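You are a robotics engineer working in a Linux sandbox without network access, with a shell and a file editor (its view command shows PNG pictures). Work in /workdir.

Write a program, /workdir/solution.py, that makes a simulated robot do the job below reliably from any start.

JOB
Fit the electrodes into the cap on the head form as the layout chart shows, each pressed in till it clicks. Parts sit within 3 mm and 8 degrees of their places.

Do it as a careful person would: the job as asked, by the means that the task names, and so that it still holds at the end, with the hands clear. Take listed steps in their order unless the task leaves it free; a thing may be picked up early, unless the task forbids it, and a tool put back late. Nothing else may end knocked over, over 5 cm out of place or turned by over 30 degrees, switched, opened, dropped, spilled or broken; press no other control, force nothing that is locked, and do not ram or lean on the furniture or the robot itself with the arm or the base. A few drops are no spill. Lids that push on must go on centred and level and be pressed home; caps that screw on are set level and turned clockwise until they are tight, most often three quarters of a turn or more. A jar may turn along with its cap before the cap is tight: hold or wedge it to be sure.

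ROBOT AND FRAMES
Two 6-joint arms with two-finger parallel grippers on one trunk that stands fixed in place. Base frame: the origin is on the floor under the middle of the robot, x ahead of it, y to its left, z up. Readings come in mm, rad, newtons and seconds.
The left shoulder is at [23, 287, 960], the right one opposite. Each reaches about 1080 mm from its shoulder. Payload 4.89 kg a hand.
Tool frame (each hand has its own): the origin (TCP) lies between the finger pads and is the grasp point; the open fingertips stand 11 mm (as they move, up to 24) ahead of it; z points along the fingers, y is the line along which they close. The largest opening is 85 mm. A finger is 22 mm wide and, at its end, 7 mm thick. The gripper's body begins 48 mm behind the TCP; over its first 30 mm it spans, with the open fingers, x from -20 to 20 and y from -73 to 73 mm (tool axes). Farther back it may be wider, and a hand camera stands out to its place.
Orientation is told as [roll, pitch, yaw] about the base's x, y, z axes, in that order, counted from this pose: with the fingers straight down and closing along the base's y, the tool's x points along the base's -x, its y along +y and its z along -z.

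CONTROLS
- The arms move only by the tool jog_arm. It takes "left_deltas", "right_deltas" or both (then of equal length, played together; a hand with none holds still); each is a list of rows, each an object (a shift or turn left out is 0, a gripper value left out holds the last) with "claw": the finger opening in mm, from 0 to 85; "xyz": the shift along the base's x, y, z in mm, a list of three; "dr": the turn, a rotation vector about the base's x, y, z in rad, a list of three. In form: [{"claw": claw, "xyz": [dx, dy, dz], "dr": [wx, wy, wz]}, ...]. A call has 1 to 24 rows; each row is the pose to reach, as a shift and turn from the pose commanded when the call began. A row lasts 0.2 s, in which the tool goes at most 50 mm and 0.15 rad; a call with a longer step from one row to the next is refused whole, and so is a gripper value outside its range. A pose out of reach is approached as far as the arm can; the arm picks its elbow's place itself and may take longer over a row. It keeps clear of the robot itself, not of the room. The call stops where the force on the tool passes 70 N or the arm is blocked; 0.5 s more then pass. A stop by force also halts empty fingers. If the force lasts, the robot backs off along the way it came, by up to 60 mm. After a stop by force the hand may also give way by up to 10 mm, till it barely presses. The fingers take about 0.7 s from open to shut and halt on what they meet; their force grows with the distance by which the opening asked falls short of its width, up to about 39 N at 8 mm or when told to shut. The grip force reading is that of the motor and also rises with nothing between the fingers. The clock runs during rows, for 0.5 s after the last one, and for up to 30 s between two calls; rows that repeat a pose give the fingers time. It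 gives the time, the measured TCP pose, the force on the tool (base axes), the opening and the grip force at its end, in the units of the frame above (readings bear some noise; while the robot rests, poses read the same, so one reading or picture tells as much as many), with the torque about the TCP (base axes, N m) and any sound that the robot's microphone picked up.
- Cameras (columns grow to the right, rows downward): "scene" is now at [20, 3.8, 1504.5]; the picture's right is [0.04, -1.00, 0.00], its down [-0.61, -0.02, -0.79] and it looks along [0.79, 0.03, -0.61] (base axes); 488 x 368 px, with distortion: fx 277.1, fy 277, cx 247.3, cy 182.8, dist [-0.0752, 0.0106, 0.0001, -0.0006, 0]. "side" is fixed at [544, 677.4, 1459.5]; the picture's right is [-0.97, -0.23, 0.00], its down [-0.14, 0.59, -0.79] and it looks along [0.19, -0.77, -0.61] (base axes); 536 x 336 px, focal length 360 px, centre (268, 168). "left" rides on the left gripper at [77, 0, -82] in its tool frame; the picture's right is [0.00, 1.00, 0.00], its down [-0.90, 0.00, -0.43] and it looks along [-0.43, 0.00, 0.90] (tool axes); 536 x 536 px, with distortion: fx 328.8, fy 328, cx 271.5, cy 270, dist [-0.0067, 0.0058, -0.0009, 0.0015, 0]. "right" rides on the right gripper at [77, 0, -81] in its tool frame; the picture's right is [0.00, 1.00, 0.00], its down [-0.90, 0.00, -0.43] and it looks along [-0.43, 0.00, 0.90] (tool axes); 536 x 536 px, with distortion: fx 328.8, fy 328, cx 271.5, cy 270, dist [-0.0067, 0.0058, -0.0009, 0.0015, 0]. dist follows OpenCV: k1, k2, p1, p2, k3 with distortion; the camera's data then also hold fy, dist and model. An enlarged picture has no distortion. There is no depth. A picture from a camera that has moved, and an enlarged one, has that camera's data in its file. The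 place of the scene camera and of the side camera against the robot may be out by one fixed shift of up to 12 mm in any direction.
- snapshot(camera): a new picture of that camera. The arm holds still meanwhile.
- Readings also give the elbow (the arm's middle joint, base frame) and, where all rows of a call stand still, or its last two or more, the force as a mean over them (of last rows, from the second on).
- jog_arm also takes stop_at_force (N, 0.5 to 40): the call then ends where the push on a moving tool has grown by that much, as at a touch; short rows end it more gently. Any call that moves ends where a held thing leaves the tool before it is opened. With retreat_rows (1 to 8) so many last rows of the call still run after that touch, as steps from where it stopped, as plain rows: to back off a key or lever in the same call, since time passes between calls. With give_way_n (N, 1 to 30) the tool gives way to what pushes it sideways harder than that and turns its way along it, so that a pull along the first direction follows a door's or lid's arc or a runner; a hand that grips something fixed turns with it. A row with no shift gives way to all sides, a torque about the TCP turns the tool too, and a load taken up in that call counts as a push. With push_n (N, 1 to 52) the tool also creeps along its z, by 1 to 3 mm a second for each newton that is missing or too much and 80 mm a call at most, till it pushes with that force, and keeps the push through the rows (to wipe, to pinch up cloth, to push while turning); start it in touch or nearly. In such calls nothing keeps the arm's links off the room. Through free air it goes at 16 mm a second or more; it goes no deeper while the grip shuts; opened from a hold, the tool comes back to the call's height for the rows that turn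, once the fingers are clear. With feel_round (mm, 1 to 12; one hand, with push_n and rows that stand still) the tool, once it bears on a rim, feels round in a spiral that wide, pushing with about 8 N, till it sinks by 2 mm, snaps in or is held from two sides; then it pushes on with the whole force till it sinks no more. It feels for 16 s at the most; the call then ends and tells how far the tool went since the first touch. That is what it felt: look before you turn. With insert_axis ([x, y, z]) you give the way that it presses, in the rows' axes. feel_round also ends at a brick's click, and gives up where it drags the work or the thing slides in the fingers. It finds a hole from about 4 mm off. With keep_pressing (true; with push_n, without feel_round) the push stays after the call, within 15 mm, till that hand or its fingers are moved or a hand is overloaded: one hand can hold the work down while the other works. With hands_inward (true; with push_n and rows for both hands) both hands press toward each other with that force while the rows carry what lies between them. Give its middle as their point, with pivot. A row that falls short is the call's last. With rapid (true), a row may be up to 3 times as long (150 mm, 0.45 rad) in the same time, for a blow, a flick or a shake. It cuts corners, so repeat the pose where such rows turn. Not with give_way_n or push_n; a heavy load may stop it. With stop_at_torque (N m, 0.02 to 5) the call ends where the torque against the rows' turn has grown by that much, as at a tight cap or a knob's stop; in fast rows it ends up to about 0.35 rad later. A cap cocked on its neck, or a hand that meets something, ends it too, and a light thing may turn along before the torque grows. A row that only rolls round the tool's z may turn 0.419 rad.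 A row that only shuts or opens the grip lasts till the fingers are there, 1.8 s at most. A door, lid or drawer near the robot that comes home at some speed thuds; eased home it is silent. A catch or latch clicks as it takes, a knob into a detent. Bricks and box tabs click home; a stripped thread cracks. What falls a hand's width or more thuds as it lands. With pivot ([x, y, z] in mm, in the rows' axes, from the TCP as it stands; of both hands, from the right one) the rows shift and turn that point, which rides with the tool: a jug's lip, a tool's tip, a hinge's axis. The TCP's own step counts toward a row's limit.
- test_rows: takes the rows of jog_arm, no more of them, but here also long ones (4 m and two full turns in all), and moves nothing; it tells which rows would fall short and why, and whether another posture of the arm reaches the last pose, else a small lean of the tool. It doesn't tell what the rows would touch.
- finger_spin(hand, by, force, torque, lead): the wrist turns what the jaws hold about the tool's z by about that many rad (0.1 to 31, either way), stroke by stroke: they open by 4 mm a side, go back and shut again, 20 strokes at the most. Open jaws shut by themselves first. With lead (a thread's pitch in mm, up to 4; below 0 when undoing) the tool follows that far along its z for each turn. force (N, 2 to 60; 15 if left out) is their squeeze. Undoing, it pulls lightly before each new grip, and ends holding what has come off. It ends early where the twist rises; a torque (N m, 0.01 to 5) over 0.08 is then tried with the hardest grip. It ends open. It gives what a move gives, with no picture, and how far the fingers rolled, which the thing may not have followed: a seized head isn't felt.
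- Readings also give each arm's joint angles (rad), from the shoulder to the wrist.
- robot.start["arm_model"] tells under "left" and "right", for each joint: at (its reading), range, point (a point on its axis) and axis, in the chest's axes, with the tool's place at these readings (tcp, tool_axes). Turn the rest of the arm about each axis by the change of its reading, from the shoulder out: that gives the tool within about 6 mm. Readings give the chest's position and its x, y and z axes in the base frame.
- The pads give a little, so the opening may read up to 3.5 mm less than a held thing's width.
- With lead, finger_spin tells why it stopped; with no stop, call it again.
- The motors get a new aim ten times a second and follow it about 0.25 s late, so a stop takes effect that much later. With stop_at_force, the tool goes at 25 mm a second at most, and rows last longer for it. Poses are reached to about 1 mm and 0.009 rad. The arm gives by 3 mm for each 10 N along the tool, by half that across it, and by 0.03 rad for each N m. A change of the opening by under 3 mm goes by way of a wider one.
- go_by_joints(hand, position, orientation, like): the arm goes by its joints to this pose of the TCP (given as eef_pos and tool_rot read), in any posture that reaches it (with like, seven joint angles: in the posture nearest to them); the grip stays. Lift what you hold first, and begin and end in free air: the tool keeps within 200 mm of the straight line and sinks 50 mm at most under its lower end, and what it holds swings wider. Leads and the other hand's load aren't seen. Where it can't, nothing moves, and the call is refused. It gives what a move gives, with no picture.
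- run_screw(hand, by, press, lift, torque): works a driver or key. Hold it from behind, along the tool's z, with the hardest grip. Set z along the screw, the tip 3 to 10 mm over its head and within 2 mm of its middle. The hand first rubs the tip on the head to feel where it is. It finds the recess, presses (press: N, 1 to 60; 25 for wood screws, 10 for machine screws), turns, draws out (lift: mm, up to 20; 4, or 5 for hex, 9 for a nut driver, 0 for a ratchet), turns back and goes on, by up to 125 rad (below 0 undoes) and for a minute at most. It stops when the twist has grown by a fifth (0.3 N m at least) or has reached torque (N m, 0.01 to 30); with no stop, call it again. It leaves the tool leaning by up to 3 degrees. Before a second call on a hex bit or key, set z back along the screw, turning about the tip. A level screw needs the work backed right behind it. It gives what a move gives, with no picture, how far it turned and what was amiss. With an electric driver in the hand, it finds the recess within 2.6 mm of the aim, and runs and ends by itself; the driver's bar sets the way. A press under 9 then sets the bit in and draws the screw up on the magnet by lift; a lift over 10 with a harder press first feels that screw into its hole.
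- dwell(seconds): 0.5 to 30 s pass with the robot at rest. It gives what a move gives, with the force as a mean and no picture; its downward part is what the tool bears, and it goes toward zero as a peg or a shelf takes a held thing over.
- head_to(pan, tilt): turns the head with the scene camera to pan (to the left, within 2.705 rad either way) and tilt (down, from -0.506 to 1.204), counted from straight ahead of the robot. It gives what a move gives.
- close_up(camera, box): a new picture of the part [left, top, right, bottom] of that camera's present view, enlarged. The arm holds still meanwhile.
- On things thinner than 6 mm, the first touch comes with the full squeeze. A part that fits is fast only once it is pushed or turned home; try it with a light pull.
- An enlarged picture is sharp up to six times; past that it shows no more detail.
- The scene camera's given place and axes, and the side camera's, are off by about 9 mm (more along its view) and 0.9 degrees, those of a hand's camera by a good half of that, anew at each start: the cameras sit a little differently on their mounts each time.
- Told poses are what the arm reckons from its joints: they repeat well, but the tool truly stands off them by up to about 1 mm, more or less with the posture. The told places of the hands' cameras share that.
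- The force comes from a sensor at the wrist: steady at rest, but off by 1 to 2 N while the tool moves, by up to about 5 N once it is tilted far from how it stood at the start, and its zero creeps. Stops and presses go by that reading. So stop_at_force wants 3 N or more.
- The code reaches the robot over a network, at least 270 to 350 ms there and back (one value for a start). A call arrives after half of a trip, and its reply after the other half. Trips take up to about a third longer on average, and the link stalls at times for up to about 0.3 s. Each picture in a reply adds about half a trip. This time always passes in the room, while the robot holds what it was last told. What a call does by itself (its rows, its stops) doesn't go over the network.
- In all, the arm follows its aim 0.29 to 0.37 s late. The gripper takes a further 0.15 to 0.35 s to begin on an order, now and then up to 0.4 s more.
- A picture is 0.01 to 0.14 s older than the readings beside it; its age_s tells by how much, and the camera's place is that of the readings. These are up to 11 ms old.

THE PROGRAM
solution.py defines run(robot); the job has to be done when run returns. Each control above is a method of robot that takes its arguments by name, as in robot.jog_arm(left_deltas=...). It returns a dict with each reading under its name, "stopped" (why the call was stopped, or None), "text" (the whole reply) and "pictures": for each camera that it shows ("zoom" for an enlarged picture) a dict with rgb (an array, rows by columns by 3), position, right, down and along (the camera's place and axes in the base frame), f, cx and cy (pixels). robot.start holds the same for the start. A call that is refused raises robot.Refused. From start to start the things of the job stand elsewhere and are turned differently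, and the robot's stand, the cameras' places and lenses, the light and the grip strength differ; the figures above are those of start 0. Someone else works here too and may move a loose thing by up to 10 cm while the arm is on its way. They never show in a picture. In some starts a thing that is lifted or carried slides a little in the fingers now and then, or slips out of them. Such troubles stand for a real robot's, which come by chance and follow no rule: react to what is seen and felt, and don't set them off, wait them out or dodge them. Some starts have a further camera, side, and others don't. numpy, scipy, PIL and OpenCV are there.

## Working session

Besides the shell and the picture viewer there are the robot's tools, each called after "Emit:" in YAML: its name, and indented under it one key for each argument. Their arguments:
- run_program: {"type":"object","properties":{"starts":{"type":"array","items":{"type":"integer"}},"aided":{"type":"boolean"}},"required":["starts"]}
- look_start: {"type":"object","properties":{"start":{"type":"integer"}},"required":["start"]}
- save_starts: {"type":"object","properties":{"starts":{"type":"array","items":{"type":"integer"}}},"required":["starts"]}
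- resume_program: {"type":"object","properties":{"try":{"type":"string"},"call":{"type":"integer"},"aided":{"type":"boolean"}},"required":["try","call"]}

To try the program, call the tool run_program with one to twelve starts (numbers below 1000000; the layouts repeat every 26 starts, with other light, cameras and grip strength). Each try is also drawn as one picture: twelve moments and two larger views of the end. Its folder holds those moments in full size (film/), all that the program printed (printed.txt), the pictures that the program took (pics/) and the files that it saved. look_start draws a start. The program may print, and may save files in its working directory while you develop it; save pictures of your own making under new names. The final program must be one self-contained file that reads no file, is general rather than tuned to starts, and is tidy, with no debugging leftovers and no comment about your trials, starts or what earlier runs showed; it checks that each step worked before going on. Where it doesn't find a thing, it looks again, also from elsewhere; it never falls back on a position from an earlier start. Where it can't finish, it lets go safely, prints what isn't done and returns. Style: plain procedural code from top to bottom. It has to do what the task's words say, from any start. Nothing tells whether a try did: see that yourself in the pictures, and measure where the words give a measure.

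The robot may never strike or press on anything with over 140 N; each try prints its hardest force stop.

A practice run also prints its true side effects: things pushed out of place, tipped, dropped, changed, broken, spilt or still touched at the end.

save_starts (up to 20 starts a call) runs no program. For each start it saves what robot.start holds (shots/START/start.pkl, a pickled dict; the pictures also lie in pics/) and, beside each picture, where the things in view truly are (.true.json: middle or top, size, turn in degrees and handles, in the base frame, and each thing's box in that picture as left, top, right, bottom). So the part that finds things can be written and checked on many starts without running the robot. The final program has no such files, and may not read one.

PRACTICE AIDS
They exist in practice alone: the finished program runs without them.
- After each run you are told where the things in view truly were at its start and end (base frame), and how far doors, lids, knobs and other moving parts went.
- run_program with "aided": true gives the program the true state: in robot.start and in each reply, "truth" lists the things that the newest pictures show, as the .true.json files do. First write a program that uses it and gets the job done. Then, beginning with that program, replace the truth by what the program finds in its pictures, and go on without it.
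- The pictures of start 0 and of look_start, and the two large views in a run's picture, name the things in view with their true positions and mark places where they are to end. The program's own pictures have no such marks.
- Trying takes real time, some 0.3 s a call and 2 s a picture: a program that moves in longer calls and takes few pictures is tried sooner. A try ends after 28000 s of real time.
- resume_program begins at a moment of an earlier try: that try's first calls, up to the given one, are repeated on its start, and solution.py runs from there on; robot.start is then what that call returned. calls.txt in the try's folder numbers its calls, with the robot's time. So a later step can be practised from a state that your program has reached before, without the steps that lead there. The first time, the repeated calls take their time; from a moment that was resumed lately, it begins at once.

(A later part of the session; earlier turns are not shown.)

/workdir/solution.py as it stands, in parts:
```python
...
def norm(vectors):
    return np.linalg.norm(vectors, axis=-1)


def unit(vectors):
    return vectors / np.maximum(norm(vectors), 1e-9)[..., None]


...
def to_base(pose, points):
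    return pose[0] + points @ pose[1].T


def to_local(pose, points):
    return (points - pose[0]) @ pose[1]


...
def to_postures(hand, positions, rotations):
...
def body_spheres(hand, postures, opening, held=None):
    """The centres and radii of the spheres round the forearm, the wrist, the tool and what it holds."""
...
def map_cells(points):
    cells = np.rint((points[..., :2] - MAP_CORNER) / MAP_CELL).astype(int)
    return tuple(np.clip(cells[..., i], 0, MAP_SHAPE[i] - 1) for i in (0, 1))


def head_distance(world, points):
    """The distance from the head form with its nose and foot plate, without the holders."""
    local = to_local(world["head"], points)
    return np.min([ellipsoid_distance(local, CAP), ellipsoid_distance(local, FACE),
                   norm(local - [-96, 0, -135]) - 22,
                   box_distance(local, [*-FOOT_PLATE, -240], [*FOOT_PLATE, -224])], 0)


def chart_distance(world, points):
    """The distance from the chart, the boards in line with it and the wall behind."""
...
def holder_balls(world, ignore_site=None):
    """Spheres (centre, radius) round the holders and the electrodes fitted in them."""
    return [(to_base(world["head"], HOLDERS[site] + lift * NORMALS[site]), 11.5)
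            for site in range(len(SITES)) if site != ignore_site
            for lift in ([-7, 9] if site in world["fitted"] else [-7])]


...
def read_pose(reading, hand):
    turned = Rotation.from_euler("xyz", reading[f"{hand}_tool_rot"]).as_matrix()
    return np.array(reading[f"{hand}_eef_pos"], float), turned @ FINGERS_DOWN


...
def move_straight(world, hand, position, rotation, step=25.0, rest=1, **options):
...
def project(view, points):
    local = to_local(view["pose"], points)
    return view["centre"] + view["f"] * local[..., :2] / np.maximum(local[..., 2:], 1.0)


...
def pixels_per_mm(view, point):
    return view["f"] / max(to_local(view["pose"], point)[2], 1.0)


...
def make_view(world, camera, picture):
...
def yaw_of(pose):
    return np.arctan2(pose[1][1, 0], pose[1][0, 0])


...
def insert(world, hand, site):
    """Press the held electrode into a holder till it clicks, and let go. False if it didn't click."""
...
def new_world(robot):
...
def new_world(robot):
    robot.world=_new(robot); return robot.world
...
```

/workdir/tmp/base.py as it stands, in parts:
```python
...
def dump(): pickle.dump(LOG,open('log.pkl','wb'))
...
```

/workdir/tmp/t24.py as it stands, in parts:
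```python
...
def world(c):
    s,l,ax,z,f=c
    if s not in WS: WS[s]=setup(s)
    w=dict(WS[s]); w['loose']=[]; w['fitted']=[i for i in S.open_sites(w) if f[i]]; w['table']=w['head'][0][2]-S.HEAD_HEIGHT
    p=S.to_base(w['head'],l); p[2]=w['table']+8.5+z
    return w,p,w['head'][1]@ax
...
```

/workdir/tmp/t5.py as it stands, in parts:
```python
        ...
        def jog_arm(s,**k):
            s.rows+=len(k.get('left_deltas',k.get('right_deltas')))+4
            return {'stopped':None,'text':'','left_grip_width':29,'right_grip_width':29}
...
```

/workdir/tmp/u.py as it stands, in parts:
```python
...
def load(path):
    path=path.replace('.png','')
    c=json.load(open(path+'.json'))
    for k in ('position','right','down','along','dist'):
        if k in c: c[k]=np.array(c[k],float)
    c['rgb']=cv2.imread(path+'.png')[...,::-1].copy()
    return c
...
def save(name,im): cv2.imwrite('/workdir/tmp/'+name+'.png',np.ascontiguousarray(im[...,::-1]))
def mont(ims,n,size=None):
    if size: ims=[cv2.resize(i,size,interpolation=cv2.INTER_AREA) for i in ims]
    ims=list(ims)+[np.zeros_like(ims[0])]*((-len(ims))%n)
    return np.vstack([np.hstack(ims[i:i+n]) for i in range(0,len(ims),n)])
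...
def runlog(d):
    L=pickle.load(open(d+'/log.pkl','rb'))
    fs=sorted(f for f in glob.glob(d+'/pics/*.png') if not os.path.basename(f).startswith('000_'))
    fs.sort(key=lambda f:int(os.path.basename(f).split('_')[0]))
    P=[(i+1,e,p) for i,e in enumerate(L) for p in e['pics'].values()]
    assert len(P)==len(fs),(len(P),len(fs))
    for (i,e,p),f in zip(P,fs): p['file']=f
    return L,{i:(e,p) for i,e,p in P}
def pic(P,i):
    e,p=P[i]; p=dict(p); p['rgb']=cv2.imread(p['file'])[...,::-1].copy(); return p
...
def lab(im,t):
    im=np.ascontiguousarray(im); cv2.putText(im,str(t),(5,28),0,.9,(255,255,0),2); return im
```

```bash
cd /workdir && ls; ls tmp; cat tmp/calls.py; cat tmp/t16.py; cat tmp/show.py; cat tmp/stress.py; sed -n 300,346p src/b_see.py
```

```text
pics
runs
shots
solution.py
src
start0
tmp
a.png
b.png
base.py
build.sh
calls.py
col.py
drop_1.txt
drop_2.txt
dry_a.txt
dry_b.txt
e1.py
e2.py
e3.py
e30.py
e31.py
e32.py
e33.py
e34.py
ed.py
fit1.pkl
fit1.py
geo.py
hard.pkl
inhand.py
kin0.py
layouts.pkl
layouts2.pkl
m0.png
m1.png
mont.py
o0.txt
o1
o1.txt
o2
o2.txt
probe.py
probe2.py
show.py
src_009
src_010
src_011
src_014
stress.py
sum.py
t1.py
t10.py
t11.py
t12.py
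t13.py
t14.py
t15.py
t16.py
t17.py
t18.py
t19.py
t2.py
t20.py
t21.py
t22.py
t23.py
t24.py
t25.py
t26.py
t27.py
t3.py
t4.py
t5.py
t6.py
t7.py
t8.py
t9.py
u.py
v1.py
v2.py
v3.py
v4.py
import sys; sys.path.insert(0,'tmp'); sys.path.insert(0,'.')
from u import *
import solution as S
np.set_printoptions(precision=1,suppress=True,linewidth=200)
L=pickle.load(open(glob.glob('runs/'+sys.argv[1]+'*')[0]+'/log.pkl','rb'))
for r in sys.argv[2:]:
  a,b=map(int,r.split('-'))
  for i in range(a,b+1):
    e=L[i-1]; A=e['args']
    if e['call']!='jog_arm': print(i,e['call'],A); continue
    h='left' if 'left_deltas' in A else 'right'; rows=A[h+'_deltas']; p,R=S.read_pose(e,h)
    print(i,h[0],len(rows),'d',np.array(rows[-1]['xyz'])@R,rows[0].get('claw',''),'pos',p,'F',np.array(e[h+'_force'])@R,'T',np.array(e[h+'_wrist_torque'])@R*100,e[h+'_grip_width'],e.get('heard') or '',e['stopped'] or '')
import sys; sys.path.insert(0,'tmp'); sys.path.insert(0,'.')
from u import *
import solution as S
np.set_printoptions(precision=2,suppress=True,linewidth=200)
def diag(w,p,grips,axis=S.UP,hands=S.SIDE):
    res=[]
    for hand in hands:
      for g in grips:
        side=S.round_about(axis,180); fr=np.stack([np.cross(side,axis),side,np.broadcast_to(axis,side.shape)],2)
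        R=fr@np.array([np.cross(S.LEFT,g['axis']),S.LEFT,g['axis']])
        ways=S.way_in(p-R@g['centre'],R)
        P=S.to_postures(hand,ways.reshape(-1,3),np.repeat(R,3,0))
        ok=np.isfinite(S.strain(P).reshape(-1,3).max(1))
        if not ok.any(): continue
        P=P[np.repeat(ok,3)]
        c,r=S.body_spheres(hand,P,g['opening'])
        h=c[...,2]-w['table']
        ds=np.array([S.head_distance(w,c),S.chart_distance(w,c)-6,np.hypot(w['room'][S.map_cells(c)],np.maximum(h-15,0)),h+.5,np.min([S.norm(c-a)-b for a,b in S.holder_balls(w)],0)])-r
        ds=ds.reshape(5,-1,3*len(r)); d=ds.min(0); k=d.min(1).argmax(); j=d[k].argmin()
        res.append((round(d.min(1)[k],1),hand,round(np.degrees(np.arctan2(g['axis'][0],-g['axis'][2]))),P[3*k+2],divmod(int(j),len(r)),['head','chart','room','table','holder'][ds[:,k,j].argmin()],ds[:,k].min(1)))
    return sorted(res,key=lambda r:-r[0])
if __name__=='__main__':
  w=pickle.load(open('runs/014_start84/world.pkl','rb')); print(w['head'][0],S.to_local(w['head'],w['chart'][0]),S.yaw_of((0,w['chart'][1]@S.chart_axes(0).T)),w['loose'],list(w['head_for']))
  p=np.array([911.2,-280.2,w['table']+8.5])
  for f in (w['fitted'],[]):
    w['fitted']=f; print(len(f))
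    for hand in S.SIDE:
      for r in diag(w,p,S.ROUGH_GRIPS,hands=[hand])[:4]: print('  ',*r)
  im=np.uint8(w['free'])*255; im=np.dstack([im]*3)
  for o in w['loose']: cv2.circle(im,tuple(int(i) for i in S.map_cells(o['centre'])[::-1]),3,(255,0,0),-1)
  save('a',cv2.resize(im[150:450,120:520][::-1,::-1],None,fx=2,fy=2,interpolation=0))
import sys; sys.path.insert(0,'tmp'); sys.path.insert(0,'.')
from u import *
import solution as S
ims=[]
for a in sys.argv[1:]:
    if '_' in a: L,P=runlog(glob.glob('runs/'+a)[0]); name=a.split('start')[-1]; continue
    m=a.endswith('m'); i=int(a.rstrip('m')); i=min(k for k in P if k>=i)
    w=pickle.loads(P[i][0]['world']); c=P[i][0]['args']['camera']
    if P[i][0]['call']=='snapshot': w=pickle.loads(L[min(i,len(L)-1)]['world'])
    v=S.make_view(w,c,pic(P,i)); v['masks']=S.colour_masks(v['image']); im=u8(v)
    if m:
        for k,col in zip(S.COLOURS,((255,255,255),(0,255,255),(255,0,255),(255,0,0),(255,255,0))):
            cs,_=cv2.findContours(np.uint8(v['masks'][k]),cv2.RETR_LIST,cv2.CHAIN_APPROX_NONE); im=np.ascontiguousarray(im); cv2.drawContours(im,cs,-1,col,1)
    ims.append(lab(cv2.resize(im,(480,480),interpolation=cv2.INTER_AREA),f'{name} {i}'))
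save('a',mont(ims,min(4,len(ims))))


_aligned = aligned
RNG = np.random.default_rng(0)
def aligned(world, hand, centre, axis):
    position, rotation = _aligned(world, hand, centre, axis)
    if centre[2] > world["table"] + 100 and RNG.random() < 0.45:
        off = RNG.uniform(2.0, 4.0) * round_about(axis, 36)[RNG.integers(36)]
        note("SKEW", off, norm(off))
        position = position + off
    return position, rotation


def scatter(world, count):
    done = []
    for _ in range(count):
        fresh = [one for one in world["loose"] if all(norm(one["centre"][:2] - p[:2]) > 60 for p in done) and norm(one["centre"] - world["head"][0]) < 430]
        if not fresh:
            break
        one = {**fresh[RNG.integers(len(fresh))], "tries": 0}
        one = inspect(world, hands_for(world, one["centre"])[0], one)
        if not one or one["axis"][2] < 0.9:
            continue
        picks = [{"cost": cost + grip["cost"], "hand": hand, "grip": grip, "rotation": rotation} for hand in world["head_for"]
                 for grip, cost, rotation in zip(FITTING_GRIPS, *approaches(world, hand, FITTING_GRIPS, one["centre"], UP)) if np.isfinite(cost)]
        for _ in range(60):
            l = np.r_[RNG.uniform(-150, 135), RNG.uniform(-190, 190), -HEAD_HEIGHT + 38]
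            spot = to_base(world["head"], l)
            if norm(l[:2] / [100, 90]) < 1 or any(norm(spot[:2] - o["centre"][:2]) < 45 for o in world["loose"]):
                continue
            axis = unit(UP + 0.8 * round_about(UP, 12)[RNG.integers(12)])
            plan = cheapest({**p, "cost": p["cost"] + approaches(world, p["hand"], [p["grip"]], spot, axis)[0][0]} for p in picks)
            if plan:
                break
        if plan and pick(world, one, plan):
            hand = plan["hand"]
            if bring(world, hand, spot, axis):
                move_straight(world, hand, *_aligned(world, hand, spot, axis), step=10)
            note("TIPPED", one["colour"], l[:2])
            let_go(world, hand, plan["grip"])
            done.append(spot)
            if go_and_see(world, hand, spot - 20 * UP, (270, 340)):
                scan_table(world, look(world, hand))


def run(robot):
    global RNG
    RNG = np.random.default_rng(int(abs(robot.start["left_eef_pos"][0]) * 10))
    world = new_world(robot)
    get_ready(world)
    forget_table(world)
    while len(world["loose"]) < 11 and world["unseen"]:
        search_table(world)
    scatter(world, 8)
    note("SCATTERED")
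    fit_all(world)
    for hand in SIDE:
        park(world, hand)
    print("open", [NAMES[s] for s in open_sites(world)], "clicks", world["clicks"])
    return False


def calibrate(world, hand):
    """Look at the cap from several sides, and solve for the camera's mount and the head's pose."""
    if not take_turn(world, hand):
        return False
    postures, costs, eyes = viewpoints(world, hand, world["head"][0] - 15 * UP, (210, 270, 340), 0.6)
    if not len(postures):
        return False
    rotations, lines = from_postures(hand, postures)[1], eyes - world["head"][0]
    traits = np.c_[2 * rotations[:, :, 2], rotations[:, :, 0]]
    costs = 0.1 * costs + norm(lines) / 400
    novelty = 4 * unit(lines) @ UP + norm(lines) / 250 + rotations[:, 2, 0] - abs(postures[:, 5])
    seen = []
    for _ in range(10):
        index = np.argmax(novelty - costs)
        difference = norm(traits - traits[index])
        costs[difference < 0.2] += 2
        if not travel(world, hand, postures[index]):
            continue
        if not seen:
            look(world, hand)
        view = look(world, hand, world["head"][0] - 15 * UP, 100 if seen else 140)
        head = world["head"]
        for reach, yaws in ((60, np.arange(-0.2, 0.21, 0.05)), (25, [-0.03, 0, 0.03]))[bool(seen):]:
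            score, head = search_head(view, [level_pose(head[0], yaw_of(head) + yaw) for yaw in yaws], reach)[0]
        head, share = fit_holders(view, head)
        note("calib", hand, score, share, head[0], yaw_of(head))
        if share < 0.5:
            continue
        if not seen and not world["head_for"]:
            world["chart"] = world["chart"][0] + (head[0] - world["head"][0]) * [1, 1, 0], world["chart"][1]
            world["head"] = level_pose(head[0], yaw_of(head))
        novelty = np.minimum(novelty, difference) if seen else difference
        seen.append((view["told"], to_local(view["pose"], to_base(head, HOLDERS))))
        if len(seen) == 6:
            break
    if len(seen) < 4:
        return False

    def misfit(values):
        holders = to_base(level_pose(values[6:9], values[9]), HOLDERS)
        errors = [to_base(mounted(told, values[:6]), points) - holders for told, points in seen]
        return np.r_[np.ravel(errors), values[:6] * [0.1, 0.1, 0.1, 30, 30, 30]]

    result = least_squares(misfit, np.r_[np.zeros(6), world["head"][0], yaw_of(world["head"])], x_scale="jac")
```

```bash
cd /workdir && python tmp/calls.py 016_start6 482-487; python tmp/calls.py 016_start6 594-597;  python tmp/calls.py 016_start6 661-664
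```

```text
482 r 20 d [-46.3 -50.2  -5.4]  pos [ 916.1 -250.4  847.8] F [ 0.9 -1.3 -1. ] T [-16.6 -13.   -1.5] 28.5  
483 r 7 d [-15.6  -4.5  23.9]  pos [ 918.9 -259.9  821.1] F [-0.2 -1.7 -1.3] T [-24.6   0.6  -1.4] 28.5  
484 close_up {'camera': 'right', 'box': [177, 184, 369, 376]}
485 r 11 d [ 0.5  0.1 45.2]  pos [ 913.2 -253.2  791. ] F [ 0.4 -1.6 -1.9] T [-25.5  -7.7  -0.7] 28.5  stopped in row 9 (right hand): the force on the tool changed by as much as was asked; the commanded pose now lies on the row's line, as far along as the tool got
486 r 3 d [0. 0. 0.] 29.0 pos [ 913.2 -253.3  791.2] F [ 0.9 -1.4 -1.3] T [-21.1 -14.5  -0.5] 28.5  
487 r 5 d [  4.6   0.1 -62.4]  pos [ 920.3 -262.5  853.1] F [ 0.  -1.3 -2. ] T [-20.3  -1.   -1.3] 28.5  
594 r 11 d [-54.7 -26.5  77.6]  pos [ 918.  -259.6  821. ] F [ 0.2 -1.3 -1.7] T [-17.1  -5.7   1.6] 29.6  
595 close_up {'camera': 'right', 'box': [177, 184, 369, 376]}
596 r 10 d [-0.4  0.6 44.9]  pos [ 913.5 -253.5  790.6] F [ 0.4  0.4 -2.2] T [ -1.6 -10.5  -0.4] 29.6  stopped in row 9 (right hand): the force on the tool changed by as much as was asked; the commanded pose now lies on the row's line, as far along as the tool got
597 r 3 d [0. 0. 0.] 29.0 pos [ 913.7 -253.5  790.7] F [ 0.6 -0.6 -1.6] T [-12.6 -15.9  -2.4] 29.6  
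661 r 13 d [62.9 70.1 16.8]  pos [ 919.3 -259.4  821.2] F [ 0.1 -1.4 -0.8] T [-19.8  -5.4  -1.2] 29.6  
662 close_up {'camera': 'right', 'box': [177, 184, 369, 376]}
663 r 11 d [ 0.   0.1 45.1]  pos [ 913.4 -252.6  786. ] F [-0.3  0.4 -1. ] T [ -9.4 -13.7  -5.6] 29.2  stopped in row 10 (right hand): the force on the tool changed by as much as was asked; the commanded pose now lies on the row's line, as far along as the tool got
664 r 3 d [0. 0. 0.] 29.0 pos [ 913.6 -252.5  787. ] F [-0.7 -0.5 -1.3] T [-15.6  -8.4  -6.3] 29.6  
```

```bash
cd /workdir && cat > tmp/t28.py <<'E'
import sys; sys.path.insert(0,'tmp'); sys.path.insert(0,'.')
from u import *
import solution as S
np.set_printoptions(precision=1,suppress=True,linewidth=200)
d=glob.glob('runs/'+sys.argv[1]+'*')[0]
L=pickle.load(open(d+'/log.pkl','rb')); W=pickle.load(open(d+'/world.pkl','rb'))
for i in map(int,sys.argv[2:]):
    e=L[i-1]; w={**W,**pickle.loads(e['world'])}; A=e['args']
    h='left' if 'left_deltas' in A else 'right'; p,R=S.read_pose(e,h)
    P=S.to_postures(h,p,R); c,r=S.body_spheres(h,P,w['opening'][h]); c=c[0]
    hh=c[...,2]-w['table']
    ds=np.array([S.head_distance(w,c),S.chart_distance(w,c),np.hypot(w['room'][S.map_cells(c)],np.maximum(hh-15,0)),hh,np.min([S.norm(c-a)-b for a,b in S.holder_balls(w)],0)])-r
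    print(i,P[0]*[57.3,1,1,57.3,57.3,57.3],'tcp head',S.to_local(w['head'],p),'chart',S.to_local(w['chart'],p))
    for k in np.argsort(ds.ravel())[:8]:
        a,b=divmod(k,len(r)); print('   ',['head','chart','room','table','holder'][a],b,round(ds[a,b],1),'tool',S.to_local((p,R),c[b]),r[b],'head',S.to_local(w['head'],c[b]),'chart',S.to_local(w['chart'],c[b]))
print(e['text'])
E
python tmp/t28.py 016_start6 485 663 674 685; ls runs/016_start6*; grep -n "48[0-9] \|66[0-9] " runs/016_start6/notes.txt | head -30
```

```text
485 [ -1.  793.   82.  -10.   11.4 -48.1] tcp head [ 138.5   27.2 -161.7] chart [-118.7 -176.8   68.8]
    head 33 3.1 tool [ -0.  -52.2 -72.2] 18.0 head [110.4 -20.7 -92. ] chart [ -69.7 -226.8  123.9]
    head 32 7.9 tool [ -0.  -48.5 -50.3] 15.0 head [ 109.6  -14.  -113.2] chart [ -88.8 -220.1  114.8]
    head 61 11.8 tool [ 82.  -0. -95.] 30.0 head [103.7  68.9 -48.6] chart [ -38.6 -137.9  157.2]
    head 31 12.0 tool [ -0.  -36.5 -29.3] 16.0 head [ 115.3   -2.1 -133.4] chart [-104.2 -207.8  100.7]
    head 34 13.3 tool [ -0. -26. -84.] 26.0 head [132.5  -6.3 -80.6] chart [ -49.6 -210.7  111.2]
    head 54 18.8 tool [  -0.   -0. -105.] 45.0 head [156.    6.1 -60.4] chart [ -20.9 -196.4  101.6]
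    head 30 20.7 tool [  9.  -22.5 -23.3] 13.0 head [ 119.5   14.8 -136.9] chart [-105.8 -190.7   96.6]
    head 28 21.6 tool [ -0.  -26.5 -13.3] 14.0 head [ 120.3    7.5 -148.9] chart [-115.6 -197.8   89.5]
663 [ -0.8 796.   77.9 -10.5  10.9 -45.9] tcp head [ 138.7   27.8 -166.7] chart [-123.  -176.2   66.2]
    head 33 6.4 tool [ -0.  -52.3 -72.4] 18.0 head [112.7 -21.2 -96.7] chart [ -72.7 -227.1  119.6]
    head 61 9.0 tool [ 82.   0. -95.] 30.0 head [102.3  68.2 -53.6] chart [ -43.6 -138.8  155.8]
    head 32 9.7 tool [ -0.  -48.8 -50.3] 15.0 head [ 111.4  -14.7 -118. ] chart [ -92.2 -220.7  110.8]
    head 31 13.9 tool [ -0.  -36.8 -29.3] 16.0 head [ 116.6   -2.6 -138.3] chart [-107.8 -208.2   97.2]
    head 34 15.2 tool [ -0. -26. -84.] 26.0 head [134.2  -5.8 -85.6] chart [ -53.1 -210.1  107.4]
    head 54 19.5 tool [  -0.    0. -105.] 45.0 head [157.2   7.6 -65.4] chart [ -24.8 -194.9   98.2]
    head 30 21.8 tool [  9.  -22.8 -23.3] 13.0 head [ 120.1   14.4 -141.8] chart [-109.8 -191.    93.7]
    head 28 23.5 tool [ -0.  -26.8 -13.3] 14.0 head [ 121.2    7.2 -153.8] chart [-119.5 -198.1   86.3]
674 [ -0.8 794.5  82.2 -10.3  10.8 -46.2] tcp head [ 138.1   27.3 -162.3] chart [-119.5 -176.8   68.9]
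    head 33 4.5 tool [ -0.  -52.3 -72.4] 18.0 head [111.7 -21.4 -92.3] chart [ -69.3 -227.4  122.7]
    head 32 8.9 tool [ -0.  -48.8 -50.3] 15.0 head [ 110.5  -14.9 -113.6] chart [ -88.7 -221.   113.8]
    head 61 9.7 tool [ 82.   0. -95.] 30.0 head [101.6  68.2 -49.4] chart [ -40.2 -138.8  158.5]
    head 31 12.5 tool [ -0.  -36.8 -29.3] 16.0 head [ 115.8   -2.9 -133.9] chart [-104.3 -208.6  100.1]
    head 34 14.0 tool [ -0. -26. -84.] 26.0 head [133.2  -6.1 -81.1] chart [ -49.6 -210.4  110.4]
    head 54 19.0 tool [  -0.    0. -105.] 45.0 head [156.2   7.3 -60.9] chart [ -21.3 -195.2  101.2]
    head 30 20.5 tool [  9.  -22.8 -23.3] 13.0 head [ 119.3   14.1 -137.4] chart [-106.3 -191.4   96.4]
    head 28 21.7 tool [ -0.  -26.8 -13.3] 14.0 head [ 120.4    6.8 -149.4] chart [-115.9 -198.5   89.1]
685 [ -0.9 796.5  78.8 -10.7  11.  -46.1] tcp head [ 138.7   28.  -165.8] chart [-122.2 -176.    66.7]
    head 33 6.2 tool [  0.  -52.3 -72.4] 18.0 head [112.7 -21.1 -95.8] chart [ -71.9 -227.   120. ]
    head 32 9.6 tool [  0.  -48.8 -50.3] 15.0 head [ 111.4  -14.4 -117.1] chart [ -91.4 -220.5  111.3]
    head 61 9.7 tool [ 82.  -0. -95.] 30.0 head [102.8  68.4 -52.6] chart [ -42.4 -138.6  156. ]
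    head 31 13.7 tool [  0.  -36.8 -29.3] 16.0 head [ 116.5   -2.3 -137.4] chart [-107.  -208.    97.7]
    head 34 15.2 tool [  0. -26. -84.] 26.0 head [134.3  -5.7 -84.7] chart [ -52.3 -210.   107.7]
    head 54 19.8 tool [   0.   -0. -105.] 45.0 head [157.4   7.6 -64.5] chart [ -23.9 -194.9   98.4]
    head 30 21.7 tool [  9.  -22.8 -23.3] 13.0 head [ 120.1   14.7 -140.9] chart [-109.  -190.8   94.1]
    head 28 23.2 tool [  0.  -26.8 -13.3] 14.0 head [ 121.1    7.5 -152.9] chart [-118.7 -197.9   86.8]
clock: 1542.3
left_eef_pos: [434.4, 452.1, 1198.1]
left_tool_rot: [0.002, 0.0, -0.002]
left_force: [-0.4, -0.8, -0.1]
left_wrist_torque: [0.11, -0.07, -0.02]
left_grip_width: 40.3
left_gripper_force: 0.1
left_joint angles: [-0.45, -0.319, 0.0, 1.693, 1.375, 1.571, -0.452]
left_elbow: [-57.0, 356.0, 1362.9]
right_eef_pos: [913.4, -252.4, 786.9]
right_tool_rot: [-0.003, 0.267, -0.838]
right_force: [0.6, -0.7, 0.1]
right_wrist_torque: [0.05, -0.24, 0.02]
right_grip_width: 29.2
right_gripper_force: 0.0
right_joint angles: [-0.014, 1.278, 0.0, 0.407, 1.497, 1.379, 0.805]
right_elbow: [467.0, -418.9, 1082.9]
right joints allow a turn about the tool's z of: [2.094, -3.84]
chest position: [0.0, -0.2, 960.0]
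chest axes: [[1.0, 0.0, -0.0002], [0.0, 1.0, 0.0], [0.0002, 0.0, 1.0]]
head pan, tilt: [-0.276, 0.761]
stopped in row 9 (right hand): the force on the tool changed by as much as was asked; the commanded pose now lies on the row's line, as far along as the tool got
calls.txt
film
film.png
log.pkl
notes.txt
pics
printed.txt
solution.py
world.pkl
213:481 standing 0.12 [ 909.44,-249.57, 738.82] 1.
214:481 PLAN yellow ('right', 15, 29.0, 2.6, 'FCz')
215:484 before [ 0.25,-0.23,-0.19, 0.4 ]
216:485    >> jog_arm stopped in row 9 (right hand): the force on the tool changed by as much as was asked; the commanded pose now lies on the row's line, as far along as the tool got None []
288:662 before [ 0.23,-0.17,-0.17, 0.16]
289:663    >> jog_arm stopped in row 10 (right hand): the force on the tool changed by as much as was asked; the commanded pose now lies on the row's line, as far along as the tool got None []
```

```bash
cd /workdir && cp solution.py tmp/solution_keep.py && cat > tmp/probe3.py <<'E'


def run(robot):
    world = new_world(robot)
    hand = "right"
    np.set_printoptions(precision=2, suppress=True, linewidth=200)
    r = robot.jog_arm(right_deltas=[{}] * 3)
    world["pose"][hand] = read_pose(r, hand)
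    p0, R = world["pose"][hand]
    F0, T0 = np.array(r["right_force"]), np.array(r["right_wrist_torque"])
    print(p0, F0, T0)
    for d in np.arange(10, 46, 1.5):
        move_straight(world, hand, p0 + d * R[:, 2], R, step=2, rest=3)
        r = world["reading"]
        F, T = (np.array(r["right_force"]) - F0) @ R, (np.array(r["right_wrist_torque"]) - T0) @ R
        p, R1 = read_pose(r, hand)
        print(d, (p - p0) @ R, "F", F, "T", T, r["right_grip_width"], np.cross(F, T * 1000) / (F @ F) if norm(F) > 3 else "")
        if norm(F) > 20:
            break
    robot.snapshot(camera="right")
    robot.snapshot(camera="scene")
    try:
        robot.snapshot(camera="side")
    except Exception as e:
        print(e)
E
cat tmp/build.sh; sh tmp/build.sh tmp/probe3.py; sed -n 482,486p runs/016_start6/calls.txt | cut -c1-200
```

```text
cd /workdir; cat src/a_model.py src/b_see.py src/c_plan.py src/d_act.py "$@" src/dbg.py > solution.py; python3 -c "import ast;ast.parse(open('solution.py').read())"
482 1084.1 s jog_arm
483 1086.4 s jog_arm
484 1086.7 s close_up
485 1089.7 s jog_arm
486 1091.2 s jog_arm
```

Emit:
resume_program:
  try: "016_start6"
  call: 484
  aided: true

```text
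start 6: the program ran to its end; ended at 1133 s after 28 calls; force stops 0; side effects: none; picture: runs/017_start6/film.png
truly, at the start (base frame, mm): cap electrode middle [846.0, -24.0, 734.0], turned -161.0 degrees; cap electrode middle [906.0, -344.0, 734.0], turned -40.0 degrees; cap electrode middle [595.0, -99.0, 734.0], turned -60.0 degrees; cap electrode middle [610.0, -314.0, 734.0], turned -117.0 degrees; cap electrode middle [828.0, -419.0, 734.0], turned 33.0 degrees; cap electrode middle [679.0, -365.0, 734.0], turned -20.0 degrees; cap electrode middle [704.0, 52.0, 734.0], turned -73.0 degrees; cap electrode middle [858.0, -89.0, 734.0], turned -79.0 degrees; cap electrode middle [617.0, -209.0, 734.0], turned -122.0 degrees
truly, at the end (base frame, mm): cap electrode middle [899.0, -154.0, 734.0], turned 123.0 degrees; cap electrode middle [910.0, -250.0, 734.0], turned -12.0 degrees; cap electrode middle [775.0, -280.0, 957.0], turned -35.0 degrees; cap electrode middle [775.0, -317.0, 949.0], turned 63.0 degrees; cap electrode middle [810.0, -347.0, 923.0], turned -159.0 degrees; cap electrode middle [868.0, -157.0, 729.0], turned 164.0 degrees; cap electrode middle [740.0, -213.0, 923.0], turned 95.0 degrees; cap electrode middle [775.0, -243.0, 949.0], turned -67.0 degrees; cap electrode middle [775.0, -211.0, 928.0], turned -150.0 degrees; cap electrode middle [810.0, -213.0, 923.0], turned -84.0 degrees; cap layout chart middle [1056.0, -152.0, 853.0], turned -94.0 degrees
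truly, parts that move: white mailer front wall turns from 90 (shut) to 0 (open) degrees: 0 at the start, 0 to 0 on the way, 0 at the end; white mailer left front ear turns from 90 (shut) to 0 (open) degrees: -0 at the start, -0 to -0 on the way, -0 at the end; white mailer right front ear turns from 90 (shut) to 0 (open) degrees: -0 at the start, -0 to -0 on the way, -0 at the end; white mailer right inner wall turns from 90 (shut) to 0 (open) degrees: 0 at the start, 0 to 0 on the way, 0 at the end; electrode box catch turns from 0 (shut) to 90 (open) degrees: 0 at the start, 0 to 0 on the way, 0 at the end; white mailer right wall top turns from 90 (shut) to 0 (open) degrees: 0 at the start, 0 to 0 on the way, 0 at the end; white mailer right back ear turns from 90 (shut) to 0 (open) degrees: 0 at the start, 0 to 0 on the way, 0 at the end; white mailer right outer wall turns from 90 (shut) to 0 (open) degrees: -0 at the start, -0 to -0 on the way, -0 at the end
[ 918.8 -259.9  821. ] [-1.2 -1.1  1. ] [ 0.12 -0.2  -0.04]
10.0 [-0.33 -0.27  9.64] F [ 0.36  0.77 -0.83] T [ 0.11 -0.08 -0.  ] 28.5 
11.5 [ 0.41 -0.24 11.81] F [-0.55  0.76 -0.46] T [0.1  0.06 0.02] 28.5 
13.0 [ 0.03 -0.09 12.74] F [-0.25  0.09  0.14] T [0.01 0.02 0.01] 28.5 
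14.5 [-0.38  0.11 14.6 ] F [ 0.49  0.61 -0.28] T [ 0.09 -0.08  0.  ] 28.5 
16.0 [ 0.66  0.07 15.91] F [-0.18  0.15  0.16] T [0.03 0.01 0.02] 28.5 
17.5 [ 0.22 -0.15 17.76] F [ 0.49  0.4  -0.59] T [ 0.07 -0.08  0.02] 28.5 
19.0 [ 0.04 -0.15 18.44] F [-0.1   0.6  -1.06] T [0.1  0.01 0.01] 28.5 
20.5 [-0.07  0.8  20.79] F [ 0.73 -0.05 -0.53] T [-0.   -0.11  0.02] 28.5 
22.0 [ 0.27  0.25 21.82] F [ 0.28  0.07 -0.75] T [ 0.01 -0.05  0.01] 28.5 
23.5 [-0.08  0.17 23.38] F [ 0.05  0.   -0.19] T [ 0.   -0.01  0.01] 28.5 
25.0 [-0.33  0.1  24.03] F [-0.02  0.37 -0.63] T [0.05 0.   0.  ] 28.5 
26.5 [ 0.7   0.4  25.76] F [-0.63  1.05 -0.06] T [0.15 0.07 0.02] 28.5 
28.0 [ 0.07  0.48 27.87] F [ 0.95 -0.07 -0.26] T [-0.01 -0.15  0.01] 28.5 
29.5 [-0.05  0.18 28.77] F [ 0.87  0.65 -0.28] T [ 0.09 -0.14  0.02] 28.5 
31.0 [-0.49  0.27 29.58] F [ 0.06  0.31 -1.23] T [ 0.05 -0.03 -0.01] 28.5 
32.5 [-0.11  0.46 32.07] F [ 0.48  0.04 -0.39] T [ 0.01 -0.07  0.01] 28.5 
34.0 [-0.25  0.39 32.86] F [ 0.43  0.69 -0.82] T [ 0.11 -0.08  0.01] 28.5 
35.5 [-0.36  0.23 33.76] F [-2.92  3.9  -1.81] T [ 0.25  0.08 -0.09] 28.1 [ -7.21 -26.35 -44.99]
37.0 [-0.5   0.64 34.96] F [-1.44  1.6  -2.87] T [ 0.19  0.02 -0.05] 28.5 [ -1.81 -47.3  -25.5 ]
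38.5 [-0.44  0.35 35.19] F [-3.58  5.43 -4.37] T [ 0.4   0.11 -0.11] 28.1 [ -2.25 -34.82 -41.44]
40.0 [-0.25  0.4  35.34] F [-3.83  5.41 -5.88] T [ 0.54  0.08 -0.15] 28.1 [ -3.95 -47.38 -41.  ]
41.5 [-0.64  0.83 36.38] F [-4.8   6.18 -8.32] T [ 0.63  0.22 -0.15] 28.1 [  7.03 -45.87 -38.18]
43.0 [-0.94  0.69 37.44] F [-5.36  7.03 -8.98] T [ 0.69  0.28 -0.17] 28.1 [  8.17 -44.45 -39.65]
44.5 [-0.81  0.32 37.68] F [ -7.97  10.21 -11.64] T [ 0.89  0.4  -0.25] 27.8 [  7.17 -40.79 -40.67]
```

```bash
cd /workdir && cat > tmp/t29.py <<'E'
import sys; sys.path.insert(0,'tmp'); sys.path.insert(0,'.')
from u import *
import solution as S
np.set_printoptions(precision=1,suppress=True,linewidth=200)
W=pickle.load(open('runs/016_start6/world.pkl','rb')); L=pickle.load(open('runs/017_start6/log.pkl','rb'))
e=[e for e in L if e['call']=='jog_arm'][-1]; p,R=S.read_pose(e,'right'); head=W['head_for']['right']
print(head[0],np.degrees(S.yaw_of(head)))
F=S.unit(np.array([-7.97,10.21,-11.64]))
print('F head',R@F@head[1])
for t in range(-20,30,5):
    q=np.array([7.17,-40.79,-40.67])-t*F; b=S.to_base((p,R),q); print(t,q,S.to_local(head,b),S.head_distance({'head':head},b))
E
python tmp/t29.py; ls runs/017_start6/pics runs/017_start6/film; python - <<'E'
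import cv2,glob,numpy as np
fs=sorted(glob.glob('/workdir/runs/017_start6/pics/*.png'))[-3:]
ims=[cv2.imread(f) for f in fs]; ims=[cv2.resize(i,(int(i.shape[1]*600/i.shape[0]),600)) for i in ims]
print(fs); cv2.imwrite('/workdir/tmp/a.png',np.hstack(ims))
E
```

```text
[ 774.8 -280.5  952.7] 0.06320798598641675
F head [ 0.9 -0.1  0.5]
-20 [ -2.  -29.1 -54. ] [ 127.7   -3.2 -116.3] 39.82750354795598
-15 [  0.3 -32.  -50.7] [ 123.5   -2.8 -118.9] 35.511096892174564
-10 [  2.6 -34.9 -47.4] [ 119.2   -2.4 -121.5] 31.241032871288326
-5 [  4.9 -37.9 -44. ] [ 114.9   -2.1 -124.1] 27.021844217256128
0 [  7.2 -40.8 -40.7] [ 110.7   -1.7 -126.7] 22.85861138079796
5 [  9.5 -43.7 -37.3] [ 106.4   -1.3 -129.2] 18.7570364384233
10 [ 11.7 -46.7 -34. ] [ 102.1   -0.9 -131.8] 14.723526872980424
15 [ 14.  -49.6 -30.6] [  97.9   -0.5 -134.4] 10.765290197662257
20 [ 16.3 -52.5 -27.3] [  93.6   -0.1 -137. ] 6.890440311508157
25 [ 18.6 -55.4 -24. ] [  89.3    0.3 -139.6] 3.1081162865876024
runs/017_start6/film:
00_0s.png
01_39s.png
02_78s.png
03_126s.png
04_185s.png
05_263s.png
06_381s.png
07_530s.png
08_744s.png
09_875s.png
10_1031s.png
11_1133s.png

runs/017_start6/pics:
540_zoom.json
540_zoom.png
566_right.json
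566_right.png
567_scene.json
567_scene.png
568_side.json
568_side.png
['/workdir/runs/017_start6/pics/566_right.png', '/workdir/runs/017_start6/pics/567_scene.png', '/workdir/runs/017_start6/pics/568_side.png']
```

View /workdir/tmp/a.png

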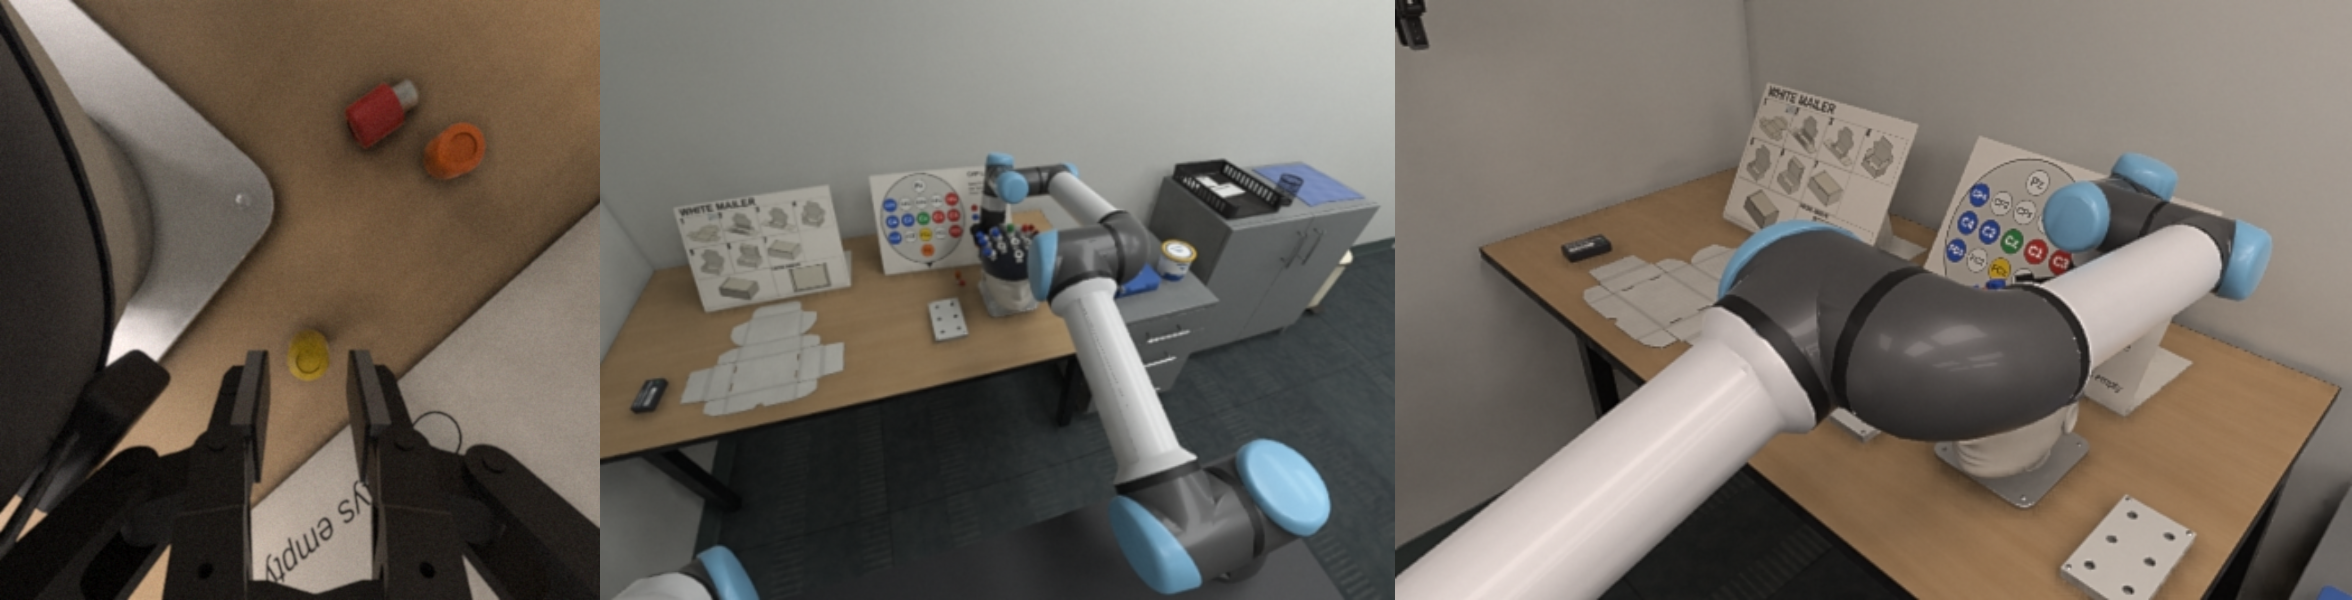

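```bash
cd /workdir && cp tmp/solution_keep.py solution.py && cat tmp/u.py | head -60; cat > tmp/t30.py <<'E'
import sys; sys.path.insert(0,'tmp'); sys.path.insert(0,'.')
from u import *
import solution as S
np.set_printoptions(precision=1,suppress=True,linewidth=200)
cands=[]
for d in sorted(glob.glob('runs/01[146]_start*')):
    try: L,P=runlog(d); W=pickle.load(open(d+'/world.pkl','rb'))
    except Exception as e: continue
    for i in P:
        e=P[i][0]; c=e['args'].get('camera')
        if c not in S.SIDE or e['call']!='snapshot' or c not in W['head_for']: continue
        p=list(e['pics'].values())[0]; eye=S.to_local(W['head_for'][c],np.array(p['position']))
        t=S.to_base(W['head_for'][c],np.array([100,0,-140.])); cosv=S.unit(t-p['position'])@p['along']
        if eye[0]>60 and cosv>0.8: cands.append((d,i,eye))
for c in cands: print(*c)
pickle.dump(cands,open('tmp/cands.pkl','wb'))
E
python tmp/t30.py | awk 'NR%2==0' | head -50
```

```text
import numpy as np, cv2, json, glob, os
def load(path):
    path=path.replace('.png','')
    c=json.load(open(path+'.json'))
    for k in ('position','right','down','along','dist'):
        if k in c: c[k]=np.array(c[k],float)
    c['rgb']=cv2.imread(path+'.png')[...,::-1].copy()
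    return c
def ray(c,u,v):
    K=np.array([[c['f'],0,c['cx']],[0,c.get('fy',c['f']),c['cy']],[0,0,1]])
    x,y=cv2.undistortPoints(np.array([[[u,v]]],float),K,c.get('dist',np.zeros(5)))[0,0]
    d=c['right']*x+c['down']*y+c['along']
    return d/np.linalg.norm(d)
def tri(obs):
    A=np.zeros((3,3));b=np.zeros(3)
    for c,u,v in obs:
        d=ray(c,u,v);M=np.eye(3)-np.outer(d,d);A+=M;b+=M@c['position']
    return np.linalg.solve(A,b)
def save(name,im): cv2.imwrite('/workdir/tmp/'+name+'.png',np.ascontiguousarray(im[...,::-1]))
def mont(ims,n,size=None):
    if size: ims=[cv2.resize(i,size,interpolation=cv2.INTER_AREA) for i in ims]
    ims=list(ims)+[np.zeros_like(ims[0])]*((-len(ims))%n)
    return np.vstack([np.hstack(ims[i:i+n]) for i in range(0,len(ims),n)])
import pickle
def loadlog(d):
    L=pickle.load(open(d+'/log.pkl','rb'))
    for e in L:
        for c,p in e['pics'].items(): p['rgb']=cv2.imdecode(p['rgb'],1)
    return L
def runlog(d):
    L=pickle.load(open(d+'/log.pkl','rb'))
    fs=sorted(f for f in glob.glob(d+'/pics/*.png') if not os.path.basename(f).startswith('000_'))
    fs.sort(key=lambda f:int(os.path.basename(f).split('_')[0]))
    P=[(i+1,e,p) for i,e in enumerate(L) for p in e['pics'].values()]
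    assert len(P)==len(fs),(len(P),len(fs))
    for (i,e,p),f in zip(P,fs): p['file']=f
    return L,{i:(e,p) for i,e,p in P}
def pic(P,i):
    e,p=P[i]; p=dict(p); p['rgb']=cv2.imread(p['file'])[...,::-1].copy(); return p
def view(S,P,i,w=None):
    e,_=P[i]; w=w or pickle.loads(e['world']); c=e['args']['camera']
    v=S.make_view(w,c,pic(P,i))
    if e['call']=='snapshot': S.balance(w,v)
    v['grey']=v['image'].mean(2); v['masks']=S.colour_masks(v['image']); return w,v
def u8(v): return np.clip(v['image']*255,0,255).astype(np.uint8)
def lab(im,t):
    im=np.ascontiguousarray(im); cv2.putText(im,str(t),(5,28),0,.9,(255,255,0),2); return im
runs/011_start43 182 [103.4  48.3  55. ]
runs/011_start43 446 [ 116.4 -113.   118.8]
runs/011_start43 460 [200.1  -0.4 125.6]
runs/011_start43 512 [220.  -13.2 125.5]
runs/011_start44 221 [213.5 -61.5 -21.1]
runs/011_start44 244 [224.9  29.3  49.2]
runs/011_start58 114 [132.8  31.8 124.8]
runs/014_start48 76 [ 146.1 -258.7   22.1]
runs/014_start49 57 [ 130.  -211.2   66.9]
runs/014_start49 66 [156.5  31.5 125.2]
runs/014_start53 61 [183.1 -67.7  97.5]
runs/014_start55 62 [ 139.9 -152.1   98.8]
runs/014_start56 54 [ 68.2 249.6 233. ]
runs/014_start59 62 [190.1 -56.2  97.3]
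runs/014_start84 62 [129.9 208.6  66. ]
runs/014_start84 74 [225.8 -22.6  33.5]
runs/014_start84 297 [ 87.5 116.7  49.4]
runs/014_start84 384 [85.9 87.7 34. ]
runs/014_start84 395 [187.7  90.2  33.9]
runs/014_start84 411 [124.8 213.6  65.5]
runs/016_start0 58 [125.  212.4  67.2]
runs/016_start0 593 [125.3 212.4  65.6]
runs/016_start0 743 [125.5 212.5  66. ]
runs/016_start0 916 [ 162.4 -167.6   64.8]
runs/016_start12 159 [ 124.5 -159.3   56.1]
runs/016_start12 432 [203.  -69.2  99.3]
runs/016_start12 436 [206.2 -34.4  98.1]
runs/016_start6 65 [ 147.5 -256.5   21. ]
runs/016_start6 588 [187.3  31.   49.6]
runs/016_start6 667 [134.  -51.2 -20.5]
runs/016_start6 697 [151.4 192.2  67.2]
```

```bash
cd /workdir && cat > tmp/t31.py <<'E'
import sys; sys.path.insert(0,'tmp'); sys.path.insert(0,'.')
from u import *
import solution as S
ims=[]
sel=[('011_start44',221),('014_start48',76),('014_start84',74),('014_start84',62),('016_start0',916),('016_start6',65),('016_start6',667),('014_start84',395)]
for d,i in sel:
    L,P=runlog('runs/'+d); W=pickle.load(open('runs/'+d+'/world.pkl','rb')); c=P[i][0]['args']['camera']
    v=S.make_view(W,c,pic(P,i)); head=W['head_for'][c]
    t=S.to_base(head,np.array([98,0,-135.])); px=S.project(v,t); r=70*S.pixels_per_mm(v,t); k=240/r
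    M=np.array([[k,0,240-k*px[0]],[0,k,240-k*px[1]]])
    im=cv2.warpAffine(np.uint8(np.clip(v['image'],0,1)**.55*255),M,(480,480),flags=cv2.INTER_CUBIC)
    pr=lambda q: tuple(np.rint(M@np.r_[S.project(v,S.to_base(head,np.array(q,float))),1]).astype(int).tolist())
    if len(sys.argv)>1:
        x0,x1,y,z0,z1=map(float,sys.argv[1:6])
        C=[(a,b,c_) for a in (x0,x1) for b in(-y,y) for c_ in (z0,z1)]
        for a in C:
            for b in C:
                if sum(p!=q for p,q in zip(a,b))==1: cv2.line(im,pr(a),pr(b),(0,255,0),1)
    ims.append(lab(im,f'{d[-7:]} {i}'))
save('a',mont(ims,4))
E
python tmp/t31.py 92 106 10 -170 -125
```

```text
(no output)
```

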